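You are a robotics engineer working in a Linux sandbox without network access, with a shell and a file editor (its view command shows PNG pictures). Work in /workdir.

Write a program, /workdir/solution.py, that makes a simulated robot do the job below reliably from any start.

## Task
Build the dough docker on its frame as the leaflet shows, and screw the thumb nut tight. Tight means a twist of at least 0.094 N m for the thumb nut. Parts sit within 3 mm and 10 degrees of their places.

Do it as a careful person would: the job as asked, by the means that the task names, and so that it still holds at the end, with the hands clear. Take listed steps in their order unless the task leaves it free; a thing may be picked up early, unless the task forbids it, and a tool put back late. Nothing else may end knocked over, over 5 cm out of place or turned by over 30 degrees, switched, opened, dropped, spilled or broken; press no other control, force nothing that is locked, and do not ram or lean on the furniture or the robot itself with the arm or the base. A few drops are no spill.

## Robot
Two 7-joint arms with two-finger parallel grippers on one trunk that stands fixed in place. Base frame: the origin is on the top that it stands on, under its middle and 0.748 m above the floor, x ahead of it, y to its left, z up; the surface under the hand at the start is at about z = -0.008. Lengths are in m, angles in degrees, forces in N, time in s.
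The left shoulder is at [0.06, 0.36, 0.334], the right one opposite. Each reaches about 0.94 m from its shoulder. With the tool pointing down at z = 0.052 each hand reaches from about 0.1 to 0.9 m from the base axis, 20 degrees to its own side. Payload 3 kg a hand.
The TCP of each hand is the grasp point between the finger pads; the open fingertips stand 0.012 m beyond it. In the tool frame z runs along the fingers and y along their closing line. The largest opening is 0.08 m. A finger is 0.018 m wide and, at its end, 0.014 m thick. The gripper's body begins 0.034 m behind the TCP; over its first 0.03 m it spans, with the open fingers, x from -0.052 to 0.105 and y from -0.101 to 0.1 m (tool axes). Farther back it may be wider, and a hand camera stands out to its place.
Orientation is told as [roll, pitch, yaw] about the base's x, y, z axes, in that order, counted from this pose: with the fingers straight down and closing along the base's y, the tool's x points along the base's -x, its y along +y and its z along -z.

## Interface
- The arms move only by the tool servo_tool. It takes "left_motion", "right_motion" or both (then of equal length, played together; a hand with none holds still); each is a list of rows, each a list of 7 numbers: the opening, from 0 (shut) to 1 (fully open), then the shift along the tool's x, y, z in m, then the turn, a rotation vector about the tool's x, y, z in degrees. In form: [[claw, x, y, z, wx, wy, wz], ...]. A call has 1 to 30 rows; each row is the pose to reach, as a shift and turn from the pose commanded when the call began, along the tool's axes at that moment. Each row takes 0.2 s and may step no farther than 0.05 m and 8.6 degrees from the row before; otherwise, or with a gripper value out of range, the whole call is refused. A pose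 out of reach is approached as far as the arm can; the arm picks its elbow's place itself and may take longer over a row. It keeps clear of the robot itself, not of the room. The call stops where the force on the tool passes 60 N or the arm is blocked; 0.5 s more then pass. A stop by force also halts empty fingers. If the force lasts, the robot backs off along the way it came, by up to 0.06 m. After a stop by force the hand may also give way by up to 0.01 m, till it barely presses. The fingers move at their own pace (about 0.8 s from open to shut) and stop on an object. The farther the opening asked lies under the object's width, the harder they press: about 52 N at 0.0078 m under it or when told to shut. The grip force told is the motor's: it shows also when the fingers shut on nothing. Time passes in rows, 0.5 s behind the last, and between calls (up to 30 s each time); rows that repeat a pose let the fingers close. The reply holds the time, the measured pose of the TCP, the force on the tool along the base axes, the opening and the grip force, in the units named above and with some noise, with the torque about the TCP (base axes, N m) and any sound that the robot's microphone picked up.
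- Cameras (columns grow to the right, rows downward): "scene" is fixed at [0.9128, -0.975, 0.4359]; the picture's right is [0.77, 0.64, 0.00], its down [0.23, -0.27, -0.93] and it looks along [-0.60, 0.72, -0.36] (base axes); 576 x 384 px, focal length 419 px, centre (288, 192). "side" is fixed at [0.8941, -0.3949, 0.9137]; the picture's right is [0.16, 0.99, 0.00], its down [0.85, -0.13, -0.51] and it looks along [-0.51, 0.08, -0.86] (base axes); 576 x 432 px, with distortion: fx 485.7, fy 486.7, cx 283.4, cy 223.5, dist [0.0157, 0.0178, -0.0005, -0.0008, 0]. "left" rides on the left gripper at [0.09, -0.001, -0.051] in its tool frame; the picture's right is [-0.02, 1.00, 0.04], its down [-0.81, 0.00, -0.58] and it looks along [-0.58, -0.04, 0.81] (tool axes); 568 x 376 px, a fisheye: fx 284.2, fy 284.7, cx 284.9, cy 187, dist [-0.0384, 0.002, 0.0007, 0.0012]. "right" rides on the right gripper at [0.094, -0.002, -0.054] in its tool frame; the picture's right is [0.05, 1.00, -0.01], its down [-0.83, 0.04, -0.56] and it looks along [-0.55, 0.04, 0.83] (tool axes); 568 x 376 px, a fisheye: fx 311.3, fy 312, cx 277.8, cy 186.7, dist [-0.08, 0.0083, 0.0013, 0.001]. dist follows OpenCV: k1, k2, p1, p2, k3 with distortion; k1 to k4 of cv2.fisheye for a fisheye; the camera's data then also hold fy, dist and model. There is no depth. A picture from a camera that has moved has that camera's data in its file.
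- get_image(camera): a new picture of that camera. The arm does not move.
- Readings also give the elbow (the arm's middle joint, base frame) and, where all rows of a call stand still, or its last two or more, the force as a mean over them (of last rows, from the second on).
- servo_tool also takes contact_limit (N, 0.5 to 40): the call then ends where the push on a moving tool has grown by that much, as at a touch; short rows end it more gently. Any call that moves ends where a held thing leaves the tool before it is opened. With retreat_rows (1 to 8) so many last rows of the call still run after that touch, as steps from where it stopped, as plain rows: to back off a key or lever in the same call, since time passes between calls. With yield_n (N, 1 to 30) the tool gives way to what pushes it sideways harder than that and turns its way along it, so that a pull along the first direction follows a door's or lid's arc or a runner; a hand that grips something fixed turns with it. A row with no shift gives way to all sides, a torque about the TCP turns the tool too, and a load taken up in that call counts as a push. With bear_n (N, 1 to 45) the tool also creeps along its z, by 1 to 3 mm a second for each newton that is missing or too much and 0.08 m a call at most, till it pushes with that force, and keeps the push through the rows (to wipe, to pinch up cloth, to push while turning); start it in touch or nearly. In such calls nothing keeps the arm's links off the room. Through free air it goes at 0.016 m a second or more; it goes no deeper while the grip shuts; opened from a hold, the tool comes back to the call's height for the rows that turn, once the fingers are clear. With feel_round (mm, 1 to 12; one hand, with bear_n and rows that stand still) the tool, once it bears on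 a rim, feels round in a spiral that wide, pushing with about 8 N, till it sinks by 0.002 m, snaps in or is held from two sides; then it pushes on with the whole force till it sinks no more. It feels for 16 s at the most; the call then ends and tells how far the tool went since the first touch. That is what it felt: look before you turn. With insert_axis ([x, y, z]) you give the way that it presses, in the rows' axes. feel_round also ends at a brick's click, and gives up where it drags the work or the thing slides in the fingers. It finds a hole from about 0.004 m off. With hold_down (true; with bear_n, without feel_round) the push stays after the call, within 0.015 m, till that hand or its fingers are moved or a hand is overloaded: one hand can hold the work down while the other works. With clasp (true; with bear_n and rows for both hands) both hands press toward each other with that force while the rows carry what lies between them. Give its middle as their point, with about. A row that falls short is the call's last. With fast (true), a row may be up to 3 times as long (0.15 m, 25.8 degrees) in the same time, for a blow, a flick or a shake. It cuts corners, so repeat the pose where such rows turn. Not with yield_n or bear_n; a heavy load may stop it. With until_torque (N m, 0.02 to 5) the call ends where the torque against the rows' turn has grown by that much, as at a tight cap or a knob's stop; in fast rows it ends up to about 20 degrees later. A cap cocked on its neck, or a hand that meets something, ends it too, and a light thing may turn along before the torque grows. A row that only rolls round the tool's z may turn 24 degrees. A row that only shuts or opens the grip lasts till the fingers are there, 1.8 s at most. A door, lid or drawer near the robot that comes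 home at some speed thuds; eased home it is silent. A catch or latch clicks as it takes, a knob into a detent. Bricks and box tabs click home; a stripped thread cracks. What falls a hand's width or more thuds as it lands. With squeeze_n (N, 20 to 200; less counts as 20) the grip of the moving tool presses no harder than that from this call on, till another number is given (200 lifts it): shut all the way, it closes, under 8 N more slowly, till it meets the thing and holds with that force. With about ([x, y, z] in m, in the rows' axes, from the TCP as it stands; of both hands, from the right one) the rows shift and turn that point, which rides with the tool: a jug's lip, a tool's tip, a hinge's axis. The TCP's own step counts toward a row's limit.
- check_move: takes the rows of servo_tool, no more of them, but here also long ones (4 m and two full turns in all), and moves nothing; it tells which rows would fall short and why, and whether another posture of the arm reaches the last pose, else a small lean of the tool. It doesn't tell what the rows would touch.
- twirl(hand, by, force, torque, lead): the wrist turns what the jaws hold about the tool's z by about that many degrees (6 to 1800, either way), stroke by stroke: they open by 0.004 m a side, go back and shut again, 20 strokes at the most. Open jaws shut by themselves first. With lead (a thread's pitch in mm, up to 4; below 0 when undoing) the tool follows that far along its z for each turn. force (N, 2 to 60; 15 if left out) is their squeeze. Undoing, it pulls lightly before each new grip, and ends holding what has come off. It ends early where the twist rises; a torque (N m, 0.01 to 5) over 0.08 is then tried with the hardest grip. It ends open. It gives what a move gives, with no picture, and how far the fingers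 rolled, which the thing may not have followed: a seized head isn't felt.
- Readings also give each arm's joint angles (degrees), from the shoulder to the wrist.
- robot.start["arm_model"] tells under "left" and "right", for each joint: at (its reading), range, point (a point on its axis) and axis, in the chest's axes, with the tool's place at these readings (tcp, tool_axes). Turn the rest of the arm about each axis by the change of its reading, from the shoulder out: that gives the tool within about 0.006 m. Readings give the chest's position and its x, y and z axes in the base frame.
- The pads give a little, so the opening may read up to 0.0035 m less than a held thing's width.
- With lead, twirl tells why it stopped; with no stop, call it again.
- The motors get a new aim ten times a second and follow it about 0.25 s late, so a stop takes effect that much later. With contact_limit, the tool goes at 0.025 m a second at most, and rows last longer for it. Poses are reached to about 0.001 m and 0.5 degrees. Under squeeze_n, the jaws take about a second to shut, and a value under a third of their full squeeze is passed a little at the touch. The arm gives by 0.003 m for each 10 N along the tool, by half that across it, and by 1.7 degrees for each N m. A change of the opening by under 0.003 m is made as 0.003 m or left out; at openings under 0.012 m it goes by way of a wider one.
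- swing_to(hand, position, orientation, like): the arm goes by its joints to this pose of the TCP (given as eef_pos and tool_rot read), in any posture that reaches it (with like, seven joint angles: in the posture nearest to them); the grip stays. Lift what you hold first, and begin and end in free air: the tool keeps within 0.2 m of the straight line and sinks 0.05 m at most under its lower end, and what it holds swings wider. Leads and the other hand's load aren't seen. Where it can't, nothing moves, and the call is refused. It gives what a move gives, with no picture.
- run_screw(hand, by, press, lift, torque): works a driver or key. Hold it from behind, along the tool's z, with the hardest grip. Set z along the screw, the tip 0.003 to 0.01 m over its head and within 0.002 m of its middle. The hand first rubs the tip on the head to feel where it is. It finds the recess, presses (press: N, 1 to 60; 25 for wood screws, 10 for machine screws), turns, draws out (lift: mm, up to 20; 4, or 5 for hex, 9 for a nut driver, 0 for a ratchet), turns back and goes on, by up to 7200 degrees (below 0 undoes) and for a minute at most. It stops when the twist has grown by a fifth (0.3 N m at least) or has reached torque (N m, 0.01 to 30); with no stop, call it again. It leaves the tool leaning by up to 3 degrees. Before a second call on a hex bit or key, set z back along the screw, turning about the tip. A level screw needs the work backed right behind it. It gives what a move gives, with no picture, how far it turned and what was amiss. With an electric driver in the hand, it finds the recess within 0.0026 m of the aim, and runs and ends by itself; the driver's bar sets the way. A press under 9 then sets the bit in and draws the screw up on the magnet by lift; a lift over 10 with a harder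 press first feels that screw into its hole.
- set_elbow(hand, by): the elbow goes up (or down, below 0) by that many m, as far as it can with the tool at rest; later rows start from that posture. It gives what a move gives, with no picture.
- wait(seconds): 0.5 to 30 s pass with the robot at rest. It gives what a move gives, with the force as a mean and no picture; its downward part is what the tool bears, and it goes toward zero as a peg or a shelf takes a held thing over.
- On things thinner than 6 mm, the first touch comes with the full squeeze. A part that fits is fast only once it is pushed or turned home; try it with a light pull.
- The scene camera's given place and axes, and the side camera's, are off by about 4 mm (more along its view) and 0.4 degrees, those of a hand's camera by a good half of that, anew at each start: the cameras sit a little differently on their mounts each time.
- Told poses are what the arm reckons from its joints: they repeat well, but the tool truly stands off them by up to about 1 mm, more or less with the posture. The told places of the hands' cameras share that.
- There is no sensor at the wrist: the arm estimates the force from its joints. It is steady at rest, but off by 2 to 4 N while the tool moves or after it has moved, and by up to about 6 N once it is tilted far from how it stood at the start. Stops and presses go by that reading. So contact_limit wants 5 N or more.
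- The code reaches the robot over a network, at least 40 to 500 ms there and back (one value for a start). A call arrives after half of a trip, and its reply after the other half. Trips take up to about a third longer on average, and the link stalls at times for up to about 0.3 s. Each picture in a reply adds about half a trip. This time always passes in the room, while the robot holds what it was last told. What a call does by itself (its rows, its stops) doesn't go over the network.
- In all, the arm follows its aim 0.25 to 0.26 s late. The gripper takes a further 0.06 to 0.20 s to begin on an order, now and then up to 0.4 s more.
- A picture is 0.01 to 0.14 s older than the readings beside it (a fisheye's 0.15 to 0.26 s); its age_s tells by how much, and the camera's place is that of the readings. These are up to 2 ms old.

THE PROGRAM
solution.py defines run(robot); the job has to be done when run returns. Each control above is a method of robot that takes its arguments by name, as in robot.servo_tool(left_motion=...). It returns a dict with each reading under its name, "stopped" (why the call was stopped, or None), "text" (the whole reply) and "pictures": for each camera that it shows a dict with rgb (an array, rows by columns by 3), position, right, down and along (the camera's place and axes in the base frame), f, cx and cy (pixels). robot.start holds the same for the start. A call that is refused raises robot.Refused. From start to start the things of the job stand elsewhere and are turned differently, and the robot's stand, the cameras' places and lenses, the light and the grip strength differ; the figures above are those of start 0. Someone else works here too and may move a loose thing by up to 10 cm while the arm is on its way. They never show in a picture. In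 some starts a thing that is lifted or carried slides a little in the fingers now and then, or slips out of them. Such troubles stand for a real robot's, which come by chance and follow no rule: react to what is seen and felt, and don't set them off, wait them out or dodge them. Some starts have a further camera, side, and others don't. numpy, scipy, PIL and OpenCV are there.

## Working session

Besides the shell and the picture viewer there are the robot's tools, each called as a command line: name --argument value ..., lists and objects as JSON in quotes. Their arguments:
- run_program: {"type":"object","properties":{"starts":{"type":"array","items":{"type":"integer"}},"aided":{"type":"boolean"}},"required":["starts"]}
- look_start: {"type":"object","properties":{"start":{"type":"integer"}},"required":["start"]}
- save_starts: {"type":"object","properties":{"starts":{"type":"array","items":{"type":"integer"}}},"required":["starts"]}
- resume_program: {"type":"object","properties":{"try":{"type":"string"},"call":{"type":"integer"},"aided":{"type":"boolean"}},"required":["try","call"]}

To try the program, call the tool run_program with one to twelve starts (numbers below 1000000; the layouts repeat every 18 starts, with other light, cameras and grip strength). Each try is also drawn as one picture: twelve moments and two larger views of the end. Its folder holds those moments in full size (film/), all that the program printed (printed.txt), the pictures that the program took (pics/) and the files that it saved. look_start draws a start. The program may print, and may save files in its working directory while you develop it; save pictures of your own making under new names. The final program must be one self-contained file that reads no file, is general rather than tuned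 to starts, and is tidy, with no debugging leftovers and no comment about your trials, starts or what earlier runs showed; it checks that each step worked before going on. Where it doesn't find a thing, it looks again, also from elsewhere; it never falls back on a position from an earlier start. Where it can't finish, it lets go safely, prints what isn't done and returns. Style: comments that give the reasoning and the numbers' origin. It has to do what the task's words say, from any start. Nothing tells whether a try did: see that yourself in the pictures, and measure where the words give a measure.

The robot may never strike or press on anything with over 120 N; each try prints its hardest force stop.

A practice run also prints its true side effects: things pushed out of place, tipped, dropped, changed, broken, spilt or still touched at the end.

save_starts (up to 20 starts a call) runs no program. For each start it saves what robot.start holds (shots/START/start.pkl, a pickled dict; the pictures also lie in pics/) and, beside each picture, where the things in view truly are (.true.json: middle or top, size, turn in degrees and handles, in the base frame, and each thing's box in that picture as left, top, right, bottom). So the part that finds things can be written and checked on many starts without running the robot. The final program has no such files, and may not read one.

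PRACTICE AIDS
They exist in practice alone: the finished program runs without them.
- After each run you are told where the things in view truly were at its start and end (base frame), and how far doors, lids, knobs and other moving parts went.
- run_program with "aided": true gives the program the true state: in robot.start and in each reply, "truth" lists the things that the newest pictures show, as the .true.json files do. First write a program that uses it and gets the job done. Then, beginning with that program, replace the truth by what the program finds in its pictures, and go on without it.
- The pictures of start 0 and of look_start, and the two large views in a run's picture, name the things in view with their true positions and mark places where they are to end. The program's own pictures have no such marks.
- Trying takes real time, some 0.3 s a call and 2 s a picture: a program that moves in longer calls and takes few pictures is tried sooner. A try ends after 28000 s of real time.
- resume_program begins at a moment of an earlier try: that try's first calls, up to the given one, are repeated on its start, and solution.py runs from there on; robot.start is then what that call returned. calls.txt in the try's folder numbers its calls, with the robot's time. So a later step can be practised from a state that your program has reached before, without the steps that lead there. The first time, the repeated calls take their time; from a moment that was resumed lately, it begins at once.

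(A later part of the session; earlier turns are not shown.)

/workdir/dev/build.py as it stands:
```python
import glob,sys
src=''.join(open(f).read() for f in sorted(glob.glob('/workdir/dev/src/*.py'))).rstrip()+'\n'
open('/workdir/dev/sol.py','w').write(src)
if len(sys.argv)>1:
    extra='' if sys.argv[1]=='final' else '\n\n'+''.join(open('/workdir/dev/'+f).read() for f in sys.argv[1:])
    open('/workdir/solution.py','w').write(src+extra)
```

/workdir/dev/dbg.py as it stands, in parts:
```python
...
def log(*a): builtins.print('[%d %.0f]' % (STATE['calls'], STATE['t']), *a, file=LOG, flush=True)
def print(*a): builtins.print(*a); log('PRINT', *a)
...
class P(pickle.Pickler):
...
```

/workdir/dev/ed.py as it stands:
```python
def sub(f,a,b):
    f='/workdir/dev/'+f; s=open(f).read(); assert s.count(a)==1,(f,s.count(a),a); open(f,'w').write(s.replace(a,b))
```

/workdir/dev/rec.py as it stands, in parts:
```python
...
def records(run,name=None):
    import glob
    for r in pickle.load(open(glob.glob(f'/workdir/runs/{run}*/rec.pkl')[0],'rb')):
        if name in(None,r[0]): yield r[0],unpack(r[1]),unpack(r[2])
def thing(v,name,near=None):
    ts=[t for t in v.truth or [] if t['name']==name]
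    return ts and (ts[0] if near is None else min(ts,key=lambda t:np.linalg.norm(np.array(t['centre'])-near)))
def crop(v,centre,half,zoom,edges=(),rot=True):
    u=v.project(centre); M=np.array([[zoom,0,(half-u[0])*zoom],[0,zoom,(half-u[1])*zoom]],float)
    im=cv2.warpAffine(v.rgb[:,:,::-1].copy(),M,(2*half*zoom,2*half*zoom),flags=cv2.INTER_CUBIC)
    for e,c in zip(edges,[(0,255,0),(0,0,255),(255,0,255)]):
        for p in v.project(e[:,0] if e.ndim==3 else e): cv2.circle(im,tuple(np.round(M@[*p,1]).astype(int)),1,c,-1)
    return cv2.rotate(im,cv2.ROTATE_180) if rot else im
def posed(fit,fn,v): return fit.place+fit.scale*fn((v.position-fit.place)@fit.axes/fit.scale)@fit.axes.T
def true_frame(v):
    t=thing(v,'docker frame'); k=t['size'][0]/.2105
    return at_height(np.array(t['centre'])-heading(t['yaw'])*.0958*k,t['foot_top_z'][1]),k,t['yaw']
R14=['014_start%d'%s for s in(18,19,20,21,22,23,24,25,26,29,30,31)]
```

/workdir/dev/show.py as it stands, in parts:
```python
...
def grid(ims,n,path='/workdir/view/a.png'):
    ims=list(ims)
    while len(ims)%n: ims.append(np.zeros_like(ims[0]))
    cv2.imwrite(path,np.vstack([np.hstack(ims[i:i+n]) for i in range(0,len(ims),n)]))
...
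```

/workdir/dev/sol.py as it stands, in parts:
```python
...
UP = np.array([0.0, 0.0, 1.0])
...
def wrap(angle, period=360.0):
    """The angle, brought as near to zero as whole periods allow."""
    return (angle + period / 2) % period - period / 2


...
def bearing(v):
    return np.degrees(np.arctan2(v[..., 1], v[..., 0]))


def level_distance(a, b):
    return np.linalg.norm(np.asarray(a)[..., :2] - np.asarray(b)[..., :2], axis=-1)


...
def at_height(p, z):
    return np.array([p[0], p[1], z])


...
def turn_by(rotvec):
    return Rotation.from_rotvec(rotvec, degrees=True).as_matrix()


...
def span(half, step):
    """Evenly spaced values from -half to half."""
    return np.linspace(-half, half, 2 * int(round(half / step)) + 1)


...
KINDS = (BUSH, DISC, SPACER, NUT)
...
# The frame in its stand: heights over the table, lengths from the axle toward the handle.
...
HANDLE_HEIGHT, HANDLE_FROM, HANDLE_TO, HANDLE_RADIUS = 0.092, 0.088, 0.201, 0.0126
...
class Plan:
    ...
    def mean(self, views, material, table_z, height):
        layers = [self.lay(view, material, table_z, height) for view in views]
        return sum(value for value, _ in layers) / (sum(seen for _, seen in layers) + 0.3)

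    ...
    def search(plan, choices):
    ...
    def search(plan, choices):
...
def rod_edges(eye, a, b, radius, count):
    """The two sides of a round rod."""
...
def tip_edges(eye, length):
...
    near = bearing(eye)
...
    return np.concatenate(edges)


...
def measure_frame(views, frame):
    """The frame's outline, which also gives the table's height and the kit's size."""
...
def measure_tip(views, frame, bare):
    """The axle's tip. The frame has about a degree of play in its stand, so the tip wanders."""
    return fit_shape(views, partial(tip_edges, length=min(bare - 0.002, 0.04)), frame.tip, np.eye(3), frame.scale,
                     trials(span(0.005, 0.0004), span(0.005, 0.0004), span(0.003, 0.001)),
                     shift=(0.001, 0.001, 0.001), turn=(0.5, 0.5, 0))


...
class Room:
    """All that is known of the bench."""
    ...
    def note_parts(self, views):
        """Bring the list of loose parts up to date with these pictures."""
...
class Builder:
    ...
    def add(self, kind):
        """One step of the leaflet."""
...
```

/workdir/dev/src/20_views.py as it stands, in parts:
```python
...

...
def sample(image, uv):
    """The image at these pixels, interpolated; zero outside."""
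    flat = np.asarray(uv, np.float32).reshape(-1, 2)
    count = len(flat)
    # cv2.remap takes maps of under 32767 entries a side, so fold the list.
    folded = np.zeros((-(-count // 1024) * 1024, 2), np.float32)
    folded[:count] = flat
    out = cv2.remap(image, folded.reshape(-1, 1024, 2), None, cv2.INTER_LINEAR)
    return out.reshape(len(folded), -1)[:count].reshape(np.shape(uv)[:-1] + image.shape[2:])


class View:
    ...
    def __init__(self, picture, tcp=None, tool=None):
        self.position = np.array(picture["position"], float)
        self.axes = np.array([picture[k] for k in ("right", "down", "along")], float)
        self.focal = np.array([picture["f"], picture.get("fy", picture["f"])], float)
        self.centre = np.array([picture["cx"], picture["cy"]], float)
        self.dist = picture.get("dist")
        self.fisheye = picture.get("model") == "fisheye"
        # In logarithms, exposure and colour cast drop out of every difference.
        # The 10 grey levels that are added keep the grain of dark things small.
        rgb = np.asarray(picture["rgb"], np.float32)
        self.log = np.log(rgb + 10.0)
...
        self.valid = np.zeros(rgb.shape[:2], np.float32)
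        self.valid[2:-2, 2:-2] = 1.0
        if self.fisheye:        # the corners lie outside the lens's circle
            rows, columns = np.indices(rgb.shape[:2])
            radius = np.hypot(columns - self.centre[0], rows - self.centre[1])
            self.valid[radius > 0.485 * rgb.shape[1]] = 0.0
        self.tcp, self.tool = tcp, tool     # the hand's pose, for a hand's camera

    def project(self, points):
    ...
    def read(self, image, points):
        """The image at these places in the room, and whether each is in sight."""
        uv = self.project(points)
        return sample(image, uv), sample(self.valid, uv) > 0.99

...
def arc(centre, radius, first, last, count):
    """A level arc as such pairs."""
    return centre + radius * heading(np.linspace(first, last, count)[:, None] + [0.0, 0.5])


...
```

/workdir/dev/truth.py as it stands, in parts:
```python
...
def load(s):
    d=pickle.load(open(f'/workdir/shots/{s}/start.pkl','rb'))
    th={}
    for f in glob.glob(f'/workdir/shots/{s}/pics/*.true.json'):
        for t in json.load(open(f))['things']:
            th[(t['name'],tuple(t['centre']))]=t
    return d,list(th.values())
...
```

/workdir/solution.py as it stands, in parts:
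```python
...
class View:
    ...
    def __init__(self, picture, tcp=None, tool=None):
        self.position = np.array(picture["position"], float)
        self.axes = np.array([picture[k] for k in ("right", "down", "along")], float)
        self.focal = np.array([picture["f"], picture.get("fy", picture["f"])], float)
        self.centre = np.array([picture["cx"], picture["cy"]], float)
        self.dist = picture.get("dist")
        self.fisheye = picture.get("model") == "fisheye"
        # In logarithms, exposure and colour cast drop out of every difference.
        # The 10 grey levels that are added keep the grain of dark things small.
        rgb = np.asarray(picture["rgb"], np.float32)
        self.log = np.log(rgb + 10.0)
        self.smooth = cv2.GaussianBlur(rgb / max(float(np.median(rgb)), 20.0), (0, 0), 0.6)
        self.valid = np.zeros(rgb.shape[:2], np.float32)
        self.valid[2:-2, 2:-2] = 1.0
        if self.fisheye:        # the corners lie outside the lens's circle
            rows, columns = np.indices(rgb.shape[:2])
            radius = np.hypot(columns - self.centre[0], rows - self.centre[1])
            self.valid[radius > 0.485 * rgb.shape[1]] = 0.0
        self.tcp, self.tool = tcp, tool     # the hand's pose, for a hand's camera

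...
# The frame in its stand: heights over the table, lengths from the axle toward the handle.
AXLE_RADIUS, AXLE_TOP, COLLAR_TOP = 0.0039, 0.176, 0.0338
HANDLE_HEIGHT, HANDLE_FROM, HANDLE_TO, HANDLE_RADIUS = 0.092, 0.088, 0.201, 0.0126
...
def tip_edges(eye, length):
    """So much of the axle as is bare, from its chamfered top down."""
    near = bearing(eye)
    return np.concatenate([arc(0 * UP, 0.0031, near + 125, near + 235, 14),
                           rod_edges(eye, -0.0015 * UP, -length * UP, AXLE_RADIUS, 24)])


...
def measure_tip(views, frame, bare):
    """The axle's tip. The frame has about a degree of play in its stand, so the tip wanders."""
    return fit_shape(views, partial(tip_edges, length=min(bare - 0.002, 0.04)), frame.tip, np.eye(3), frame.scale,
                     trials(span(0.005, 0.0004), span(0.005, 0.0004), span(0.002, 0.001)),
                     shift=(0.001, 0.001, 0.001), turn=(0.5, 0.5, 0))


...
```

View /workdir/view/a.png

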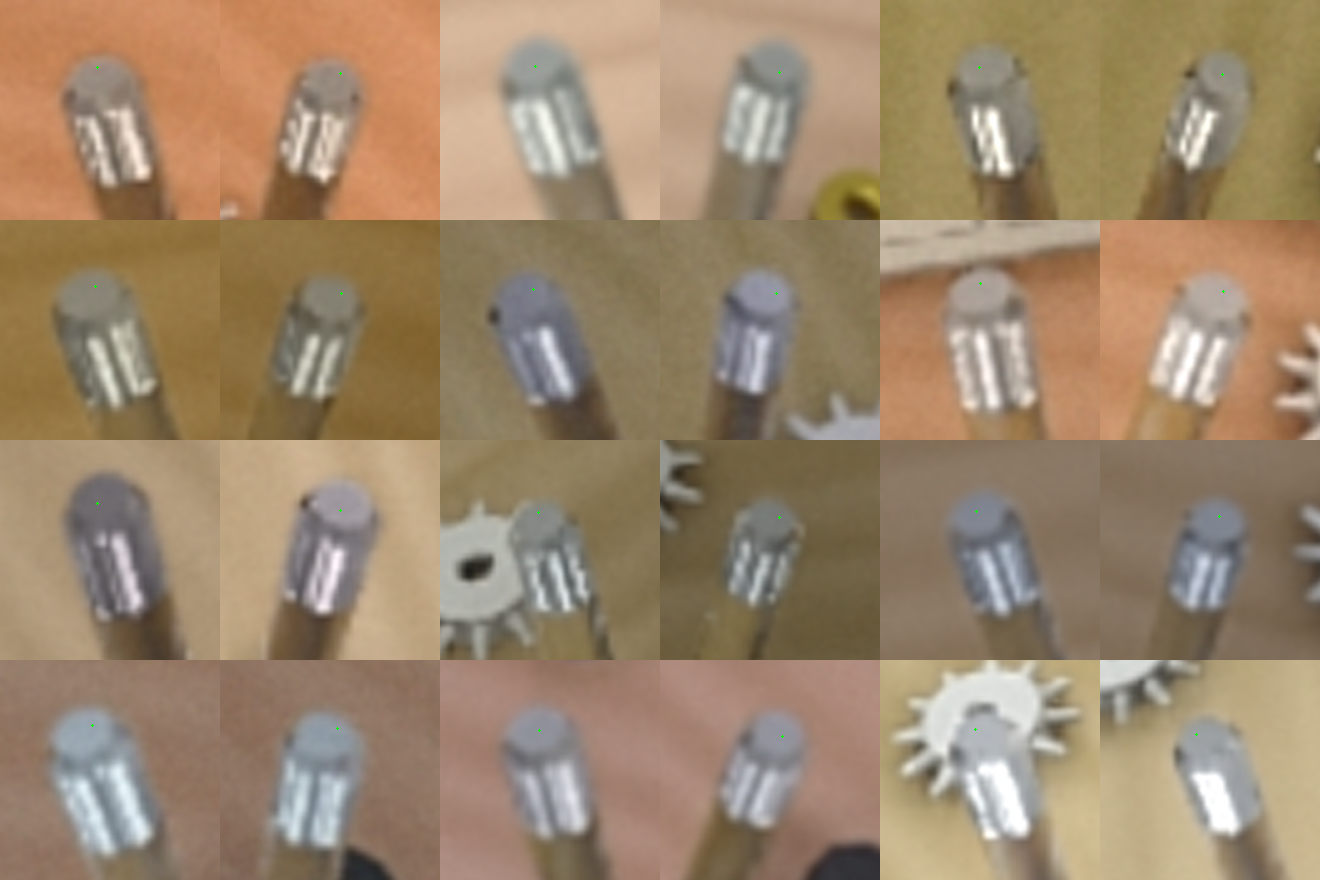

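```bash
cd /workdir/dev; python3 - <<'E'
from ed import sub
sub('src/20_views.py','''        self.smooth = cv2.GaussianBlur(rgb / max(float(np.median(rgb)), 20.0), (0, 0), 0.6)
''','''        # For edges, hue counts more than brightness, which glints and shadows change as well.
        grey = rgb.mean(-1, keepdims=True)
        mixed = (LUM * grey + HUE * (rgb - grey)) / max(float(np.median(rgb)), 20.0)
        self.smooth = cv2.GaussianBlur(mixed, (0, 0), 0.6)
''')
sub('src/20_views.py','''def sample(''','''LUM, HUE = 1.0, 1.0
def sample(''')
sub('src/45_outlines.py','''    """So much of the axle as is bare, from its chamfered top down."""
    near = bearing(eye)
    return np.concatenate([arc(0 * UP, 0.0031, near + 125, near + 235, 14),
                           rod_edges(eye, -0.0015 * UP, -length * UP, AXLE_RADIUS, 24)])
''','''    """So much of the axle as is bare, from its chamfered top down. The grey thread shows
    well; the shaft under it mirrors the wood."""
    near = bearing(eye)
    edges = [arc(0 * UP, 0.0031, near + 115, near + 245, 20),
             rod_edges(eye, -0.0012 * UP, -min(length, THREAD_LENGTH) * UP, AXLE_RADIUS, 14)]
    if length > THREAD_LENGTH + 0.004:
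        edges += [arc(-THREAD_LENGTH * UP, AXLE_RADIUS, near - 65, near + 65, 12),
                  rod_edges(eye, -THREAD_LENGTH * UP, -length * UP, AXLE_RADIUS, 12)]
    return np.concatenate(edges)
''')
sub('src/40_find.py','''AXLE_RADIUS, AXLE_TOP, COLLAR_TOP = 0.0039, 0.176, 0.0338''','''AXLE_RADIUS, AXLE_TOP, THREAD_LENGTH, COLLAR_TOP = 0.0039, 0.176, 0.0122, 0.0338''')
sub('src/50_measure.py','''span(0.005, 0.0004), span(0.005, 0.0004), span(0.002, 0.001))''','''span(0.005, 0.0004), span(0.005, 0.0004), span(0.003, 0.001))''')
E
python3 build.py; cat > t_tip.py <<'E'
import sol; from rec import *; import sys
for sol.LUM,sol.HUE in((1,1),(.5,1.5),(.3,1.5)):
    F=[];T=[];D=[]
    for r in R14+['013','011']:
        (_,(views,frame),_),=records(r,'measure_frame'); fit=measure_frame(views,frame); tip,k,yaw=true_frame(views[-1])
        F.append([*(fit.place+fit.scale*AXLE_TOP*UP-tip)*1e3,(fit.scale-k)*100,fit.share*100])
        if r in R14:
            ps=[]
            for _,(views,fr,bare),_ in records(r,'measure_tip'):
                fr.tip=tip+[.001,-.002,-.002]; fr.scale=k; f=measure_tip(views,fr,bare); ps.append(f.place); T.append([*(f.place-tip)*1e3,f.share*100])
                g=measure_tip(views,fr,.013); D.append([*(g.place-f.place)@views[0].tool*1e3,g.share*100])
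            T[-1]+=list((ps[1]-ps[0])*1e3); T[-2]+=list((ps[1]-ps[0])*1e3)
    print(sol.LUM,sol.HUE)
    for n,A in(('frame',F),('tip',T),('short',D)):
        A=np.array(A); print(' ',n,'mean',A.mean(0),'sd',A.std(0),'min',A.min(0),'max',A.max(0))
E
python3 t_tip.py
```

```text
1 1
  frame mean [ 0.4  0.4 -1.7 -0.5 47.3] sd [0.7 0.8 1.5 1.5 6. ] min [-1.1 -0.7 -6.9 -3.9 37.4] max [ 1.6  2.  -0.4  0.7 63.6]
  tip mean [ 0.1  0.3 -1.5 59.5 -0.   0.2 -0.3] sd [0.7 0.9 0.9 6.8 0.4 0.9 1.1] min [-1.2 -1.4 -4.5 47.6 -0.5 -1.  -3. ] max [ 1.2  3.1  0.1 73.3  0.7  2.6  1.3]
  short mean [ 0.4 -0.2  0.3 65.3] sd [ 1.5  0.6  0.8 11.8] min [-0.2 -2.5 -0.7 33.7] max [ 6.6  0.2  4.  86.3]
0.5 1.5
  frame mean [ 0.3  0.2 -1.3  0.3 51.3] sd [0.6 0.6 0.4 0.2 7.9] min [-1.2 -0.9 -1.9 -0.2 37.5] max [ 1.1  1.7 -0.7  0.7 72. ]
  tip mean [ 0.1  0.3 -1.5 65.2  0.   0.2 -0.5] sd [0.7 0.9 0.9 7.7 0.4 0.8 1. ] min [-1.3 -1.  -4.7 48.1 -0.5 -0.7 -3.1] max [ 1.   3.2 -0.2 80.6  0.7  2.7  0.6]
  short mean [ 0.1 -0.  -0.1 77.8] sd [0.7 0.3 0.8 9. ] min [-0.1 -1.2 -3.8 52.2] max [ 3.4  0.1  0.6 90.4]
0.3 1.5
  frame mean [ 0.3  0.3 -1.3  0.3 55. ] sd [0.6 0.6 0.4 0.2 6.7] min [-1.1 -1.  -2.  -0.  44.4] max [ 1.   1.8 -0.9  0.6 72.7]
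  tip mean [ 0.1  0.3 -1.4 66.5  0.   0.2 -0.5] sd [0.7 0.8 0.8 6.7 0.4 0.7 0.9] min [-1.4 -0.9 -4.3 54.4 -0.6 -0.7 -2.7] max [ 1.1  2.8 -0.4 83.1  0.7  2.4  0.6]
  short mean [ 0.1 -0.  -0.1 80.9] sd [0.6 0.2 0.7 7.3] min [-0.  -1.2 -3.3 62.4] max [ 2.9  0.   0.5 92. ]
```

```bash
cd /workdir/dev; cat > t_tip2.py <<'E'
import sol; from rec import *; import sys; from show import grid
sol.LUM,sol.HUE=.35,1.5
ims=[]
for r in R14:
    for _,(views,fr,bare),_ in records(r,'measure_tip'):
        tip,k,yaw=true_frame(views[-1])
        fr.tip=tip+[.001,-.002,-.002]; fr.scale=k; f=measure_tip(views,fr,bare); g=measure_tip(views,fr,.013)
        if abs(f.place[2]-tip[2]+.0013)>.0012 or np.linalg.norm(f.place-g.place)>.001:
            print(r,(f.place-tip)*1e3,f.share,(g.place-tip)*1e3,g.share)
            ims+=[crop(v,tip-.006*UP,25,6,[posed(f,partial(tip_edges,length=.04),v),posed(g,partial(tip_edges,length=.011),v)]) for v in views]
grid(ims,4)
for sol.LUM,sol.HUE in((1,1),(.5,1.5),(.35,1.5)):
    print(sol.LUM,sol.HUE); R={}
    for r in('011','013'):
        for n,a,old in records(r):
            if n not in('measure_part','measure_held','measure_stacked') or old.share<.35: continue
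            k={'011':.95,'013':.997}[r]
            if n=='measure_stacked': a[2].scale=k; a[3]=old.place[2]
            else: a[-1]=k
            f=getattr(sol,n)(*a); kind=getattr(a[1],'kind',a[1]); t=thing(a[0],kind.name,f.place+kind.height/2*UP)
            R.setdefault((n,kind.name),[]).append([*(f.place-at_height(t['centre'],t['foot_top_z'][0]))@a[0].tool*1e3,(f.scale-k)*100,f.share*100])
    for n,A in sorted(R.items()): A=np.array(A); print('  ',n[0][8:],n[1][-5:],len(A),'mean',A.mean(0),'sd',A.std(0),'min share %.0f'%A[:,4].min())
E
python3 t_tip2.py
```

```text
014_start21 [ 1.1 -0.2 -2.8] 0.7123048901557922 [ 1.1 -0.2 -2.9] 0.8312876224517822
014_start31 [ 0.2  3.2 -4.6] 0.6352632641792297 [ 0.6 -0.4 -0.9] 0.8134517669677734
1 1
   held  bush 3 mean [ 0.7  0.   0.2 -1.5 64.5] sd [0.5 0.3 0.4 0.3 0.9] min share 64
   held pacer 9 mean [ 0.4  0.1  0.1 -2.8 68.4] sd [0.3 0.3 0.4 0.3 3.9] min share 61
   held  disc 10 mean [ 0.5  0.1 -0.  -2.  46.8] sd [0.4 0.3 0.2 1.1 2.3] min share 43
   held b nut 1 mean [ 0.2 -0.2  0.7 -1.6 62.4] sd [0. 0. 0. 0. 0.] min share 62
   part  bush 4 mean [-0.3  0.   1.1  0.5 75. ] sd [ 0.9  0.4  0.6  0.7 11.4] min share 57
   part pacer 9 mean [-0.1 -0.2  1.   0.1 91. ] sd [0.7 0.5 0.7 0.6 3.4] min share 83
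   part  disc 13 mean [-0.8 -0.1  1.4  0.2 75.2] sd [0.8 0.5 0.8 0.5 6.5] min share 57
   part b nut 1 mean [-0.5 -0.8  0.5 -1.7 62.4] sd [0. 0. 0. 0. 0.] min share 62
   stacked  bush 3 mean [-0.1 -0.4  0.3  0.  70. ] sd [0.7 0.5 1.2 0.  3.9] min share 66
   stacked pacer 8 mean [ 0.1 -0.6  0.4  0.  79.7] sd [0.4 0.5 0.7 0.  2. ] min share 77
   stacked  disc 9 mean [-0.2 -0.8  1.2 -0.  73.9] sd [0.5 0.4 1.4 0.  8.2] min share 57
0.5 1.5
   held  bush 3 mean [ 0.6  0.   0.2 -1.9 63.7] sd [0.5 0.3 0.4 0.4 2.2] min share 61
   held pacer 9 mean [ 0.4  0.1  0.1 -2.8 65.3] sd [0.3 0.3 0.4 0.3 3.7] min share 58
   held  disc 10 mean [ 0.5  0.1 -0.  -1.9 44.5] sd [0.4 0.3 0.2 1.  2.6] min share 41
   held b nut 1 mean [ 0.3 -0.2  0.7 -1.5 60.2] sd [0. 0. 0. 0. 0.] min share 60
   part  bush 4 mean [-0.4 -0.1  1.   0.8 79.3] sd [0.9 0.3 0.6 1.4 4.6] min share 72
   part pacer 9 mean [-0.2 -0.2  1.   0.2 91.9] sd [0.7 0.5 0.7 0.7 2.9] min share 87
   part  disc 13 mean [-0.8 -0.2  1.4  0.3 71.8] sd [0.8 0.5 0.8 0.5 6.1] min share 54
   part b nut 1 mean [-0.5 -0.8  0.5 -1.7 56.9] sd [0. 0. 0. 0. 0.] min share 57
   stacked  bush 3 mean [-0.2 -0.4  0.1 -0.  64.5] sd [0.7 0.5 1.  0.  3.3] min share 62
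   stacked pacer 8 mean [ 0.1 -0.7  0.4  0.  80.8] sd [0.5 0.5 0.8 0.  1.7] min share 78
   stacked  disc 9 mean [-0.2 -0.8  1.  -0.  68.6] sd [0.5 0.3 1.4 0.  6.8] min share 56
0.35 1.5
   held  bush 3 mean [ 0.6  0.   0.2 -2.  62.8] sd [0.5 0.3 0.4 0.5 2.2] min share 60
   held pacer 9 mean [ 0.4  0.1  0.1 -2.9 62.8] sd [0.3 0.3 0.4 0.3 3.1] min share 56
   held  disc 10 mean [ 0.6  0.2 -0.  -1.8 41.2] sd [0.4 0.3 0.2 0.9 3.1] min share 37
   held b nut 1 mean [ 0.3 -0.2  0.7 -1.5 56.3] sd [0. 0. 0. 0. 0.] min share 56
   part  bush 4 mean [-0.5 -0.1  1.   0.6 75.6] sd [0.9 0.3 0.7 1.2 6.5] min share 65
   part pacer 9 mean [-0.2 -0.2  1.   0.1 90.3] sd [0.7 0.5 0.7 0.7 3.8] min share 84
   part  disc 13 mean [-0.8 -0.1  1.4  0.5 68.4] sd [0.8 0.5 0.8 0.5 6.1] min share 51
   part b nut 1 mean [-0.5 -0.8  0.5 -1.7 52.7] sd [0. 0. 0. 0. 0.] min share 53
   stacked  bush 3 mean [-0.2 -0.4  0.  -0.  64. ] sd [0.7 0.6 1.  0.  1.8] min share 62
   stacked pacer 8 mean [ 0.1 -0.7  0.4  0.  79.1] sd [0.5 0.5 0.9 0.  1.7] min share 76
   stacked  disc 9 mean [-0.1 -0.8  1.  -0.  61.9] sd [0.5 0.3 1.4 0.  6.4] min share 52
```

View /workdir/view/a.png

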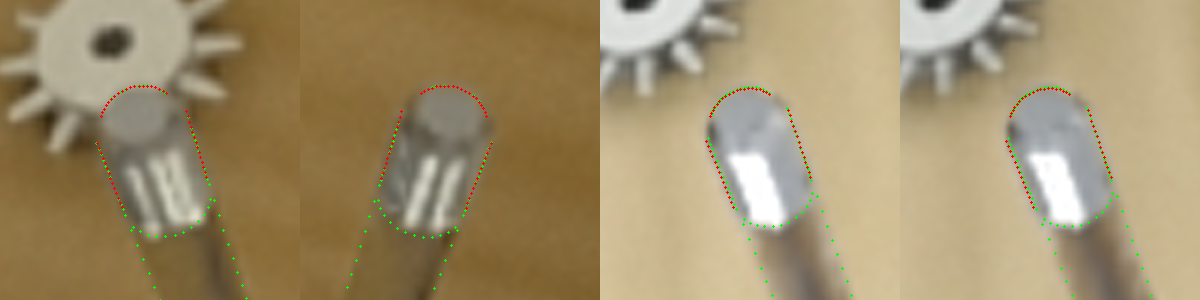

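```bash
cd /workdir/dev; python3 - <<'E'
from ed import sub
sub('src/20_views.py','LUM, HUE = 1.0, 1.0\n','')
sub('src/20_views.py','LUM * grey + HUE *','0.5 * grey + 1.5 *')
E
python3 build.py; cat > fk.py <<'E'
from sol import *; from truth import *
M=load(0)[0]['arm_model']
def fk(side,q):
    m=M[side]; P=np.array(m['point']+[m['tcp']],float); A=np.array(m['axis'],float)
    for i in range(7):
        R=turn_by(A[i]*(q[i]-m['at'][i])); P[i+1:]=P[i]+(P[i+1:]-P[i])@R.T; A[i+1:]=A[i+1:]@R.T
    return P+[0,0,.3341],A
E
python3 - <<'E'
from fk import *; import re
np.set_printoptions(precision=0,suppress=True); seen=set()
for l in open('/workdir/runs/013_start9/log.txt'):
    m=re.search(r'ELBOW right \S+ (\[.*\])',l)
    if m:
        q=eval(m[1]); P,A=fk('right',q); key=(round(level_distance(P[7],P[0])/.04),round(P[7][2]/.08))
        if key in seen: continue
        seen.add(key); b=P[7]-.207*A[6]
        print('r %.2f z %.2f'%(level_distance(P[7],P[0]),P[7][2]),np.array(q),'wrist dir dev %.0f'%wrap(bearing(P[5]-b)-bearing(P[0]-b)),'elbow z %.2f'%P[3][2])
E
cat > t_parts.py <<'E'
from rec import *; from truth import load; from show import grid; import sys
ims=[]
for r in (sys.argv[1:] or R14+['013_start9','011_start10']):
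    _,(views,frame,before,stacked),(z,lf,wall)=next(records(r,'note_parts')); s=int(r.split('start')[1]); th=load(s%18)[1]
    room=Room([np.array([.06,y,.334]) for y in(.36,-.36)]); room.table_z,room.leaflet,room.wall,room.frame=z,lf,wall,frame
    views=[v for v in views if v.tcp is not None or v.dist is None]
    room.note_parts(views); out=[]; errs=[]
    for p in room.loose:
        e=min(level_distance(t['centre'],p.place) for t in th if t['name']==p.kind.name)
        if e>.02:
            out.append(('ghost',p.kind.name,p.place[:2]*1e3)); vs=sorted([v for v in views if v.read(v.log,p.place)[1]],key=lambda v:-v.read(v.maps[p.kind],p.place+.008*UP)[0]); ims.append(crop(vs[0],p.place,40,3,[p.place[None]],vs[0].tcp is not None))
        else: errs.append(e)
    for t in th:
        if t['name'] in[k.name for k in KINDS] and not any(p.kind.name==t['name'] and level_distance(t['centre'],p.place)<.02 for p in room.loose):
            c=at_height(t['centre'],z+.005); out.append(('missed',t['name'],c[:2]*1e3)); vs=sorted([v for v in views if sample(np.ones_like(v.valid),v.project(c))>.9],key=lambda v:np.linalg.norm(v.position-c)); ims.append(crop(vs[0],c,40,3,[c[None]],vs[0].tcp is not None))
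    print(r,'max err %.0f'%(max(errs)*1e3),out)
if ims: grid(ims,6)
E
python3 t_parts.py
```

```text
r 0.31 z 0.36 [-30. -48.  16. 155.  12.  73.  64.] wrist dir dev -12 elbow z 0.60
r 0.31 z 0.36 [  41.  -64.  -40.  152.  -36.   85. -130.] wrist dir dev 35 elbow z 0.53
r 0.40 z 0.30 [ 39. -32. -43. 147. -25.  60. -87.] wrist dir dev 20 elbow z 0.63
r 0.34 z 0.06 [ 113.  -38. -111.  170.   36.  -29.  -84.] wrist dir dev -42 elbow z 0.57
r 0.37 z 0.01 [ 144.  -37. -146.  165.    0.  -33.  -53.] wrist dir dev -15 elbow z 0.54
r 0.38 z 0.23 [-23. -28.  50. 155.  29.  48. -54.] wrist dir dev -22 elbow z 0.64
r 0.30 z 0.23 [-15. -45.  40. 168.  34.  54. -62.] wrist dir dev -25 elbow z 0.60
r 0.30 z 0.23 [-36. -66.  62. 165.  57.  74. -79.] wrist dir dev -43 elbow z 0.50
r 0.27 z 0.06 [-51. -55. 103. 164.  73.  55. -77.] wrist dir dev -48 elbow z 0.50
r 0.25 z 0.06 [-47. -54. 102. 167.  74.  54. -79.] wrist dir dev -47 elbow z 0.51
r 0.24 z 0.01 [-61. -51. 120. 164.  85.  44. -86.] wrist dir dev -53 elbow z 0.50
r 0.34 z 0.23 [-61. -42.  55. 161.  42.  55. -98.] wrist dir dev -31 elbow z 0.60
r 0.34 z 0.01 [-118.  -40.  130.  154.   64.   23. -104.] wrist dir dev -41 elbow z 0.54
r 0.34 z 0.06 [-115.  -21.  117.  161.   63.   20. -114.] wrist dir dev -45 elbow z 0.62
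r 0.42 z 0.23 [-59. -43.  74. 146.  50.  60. -76.] wrist dir dev -36 elbow z 0.58
r 0.40 z 0.20 [-34. -19.  57. 153.  25.  41. -54.] wrist dir dev -18 elbow z 0.65
014_start18 max err 4 [('ghost', 'thumb nut', array([-76., 272.]))]
014_start19 max err 3 [('ghost', 'thumb nut', array([-72. , 264.4]))]
014_start20 max err 3 []
014_start21 max err 5 [('ghost', 'spiked disc', array([ -88. , -278.5]))]
014_start22 max err 5 [('ghost', 'spiked disc', array([-134., -216.])), ('missed', 'thumb nut', array([ 306., -232.]))]
014_start23 max err 3 [('ghost', 'spiked disc', array([424. , 882.9])), ('ghost', 'spiked disc', array([  70. , -645.1]))]
014_start24 max err 4 [('ghost', 'thumb nut', array([ -74., -262.]))]
014_start25 max err 2 []
014_start26 max err 4 [('ghost', 'spiked disc', array([ -86. , -281.7])), ('ghost', 'spiked disc', array([612. , 884.3]))]
014_start29 max err 10 [('ghost', 'spiked disc', array([ 600., -884.])), ('ghost', 'spiked disc', array([ 94., 584.]))]
014_start30 max err 5 []
014_start31 max err 2 []
013_start9 max err 3 [('ghost', 'spiked disc', array([ 436., -884.]))]
011_start10 max err 4 []
```

View /workdir/view/a.png

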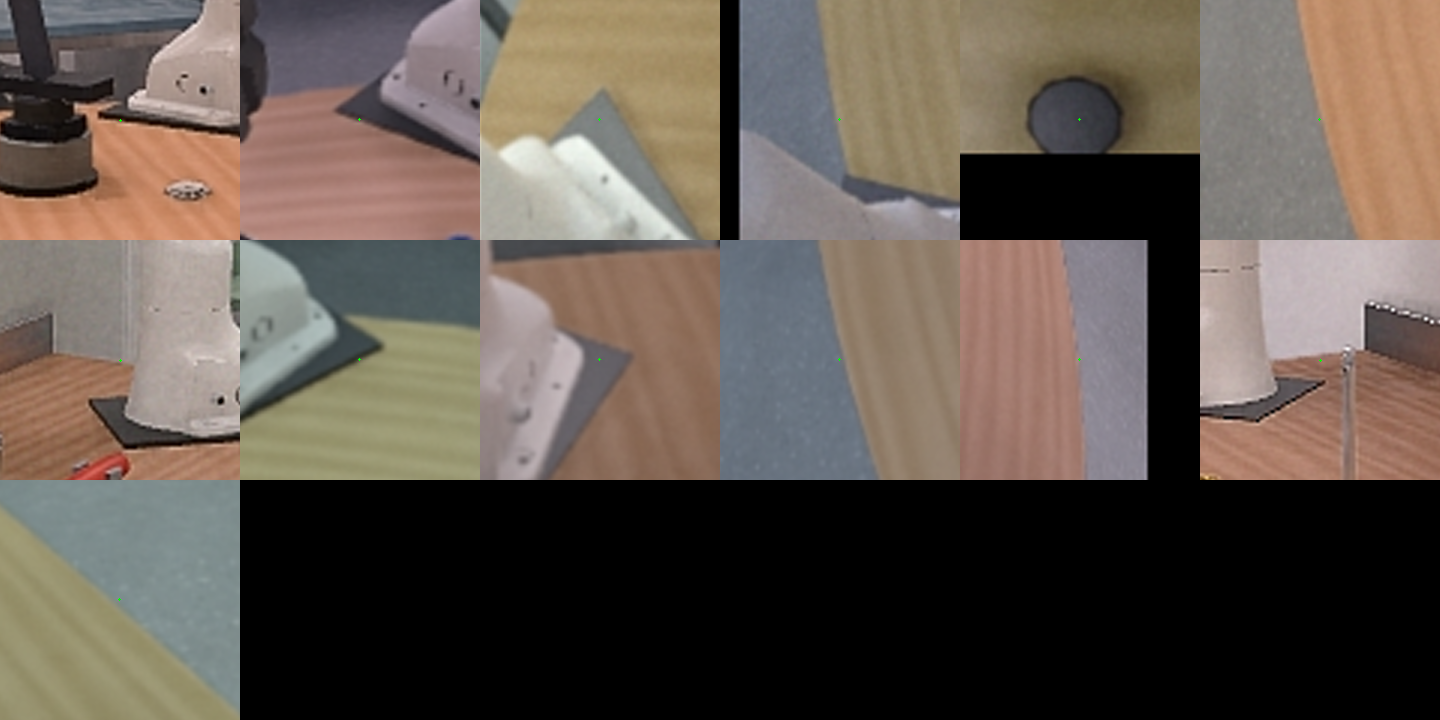

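```bash
cd /workdir/dev; ls; wc -l src/*
```

```text
base.py
build.py
cam.py
close.py
dbg.py
ed.py
f1.py
f2.py
f3.py
f4.py
fk.py
mont.py
padfit.py
rec.py
rect.py
show.py
sol.py
src
stats.py
t_find.py
t_hard.py
t_parts.py
t_plan.py
t_plan2.py
t_plan3.py
t_start.py
t_tip.py
t_tip2.py
t_wall0.py
truth.py
truthroom.py
x_elbow.py
x_survey.py
   84 src/10_geometry.py
  143 src/20_views.py
   51 src/30_eye.py
  238 src/40_find.py
   96 src/45_outlines.py
   54 src/50_measure.py
  147 src/60_arm.py
  207 src/70_room.py
  357 src/80_job.py
 1377 total
```

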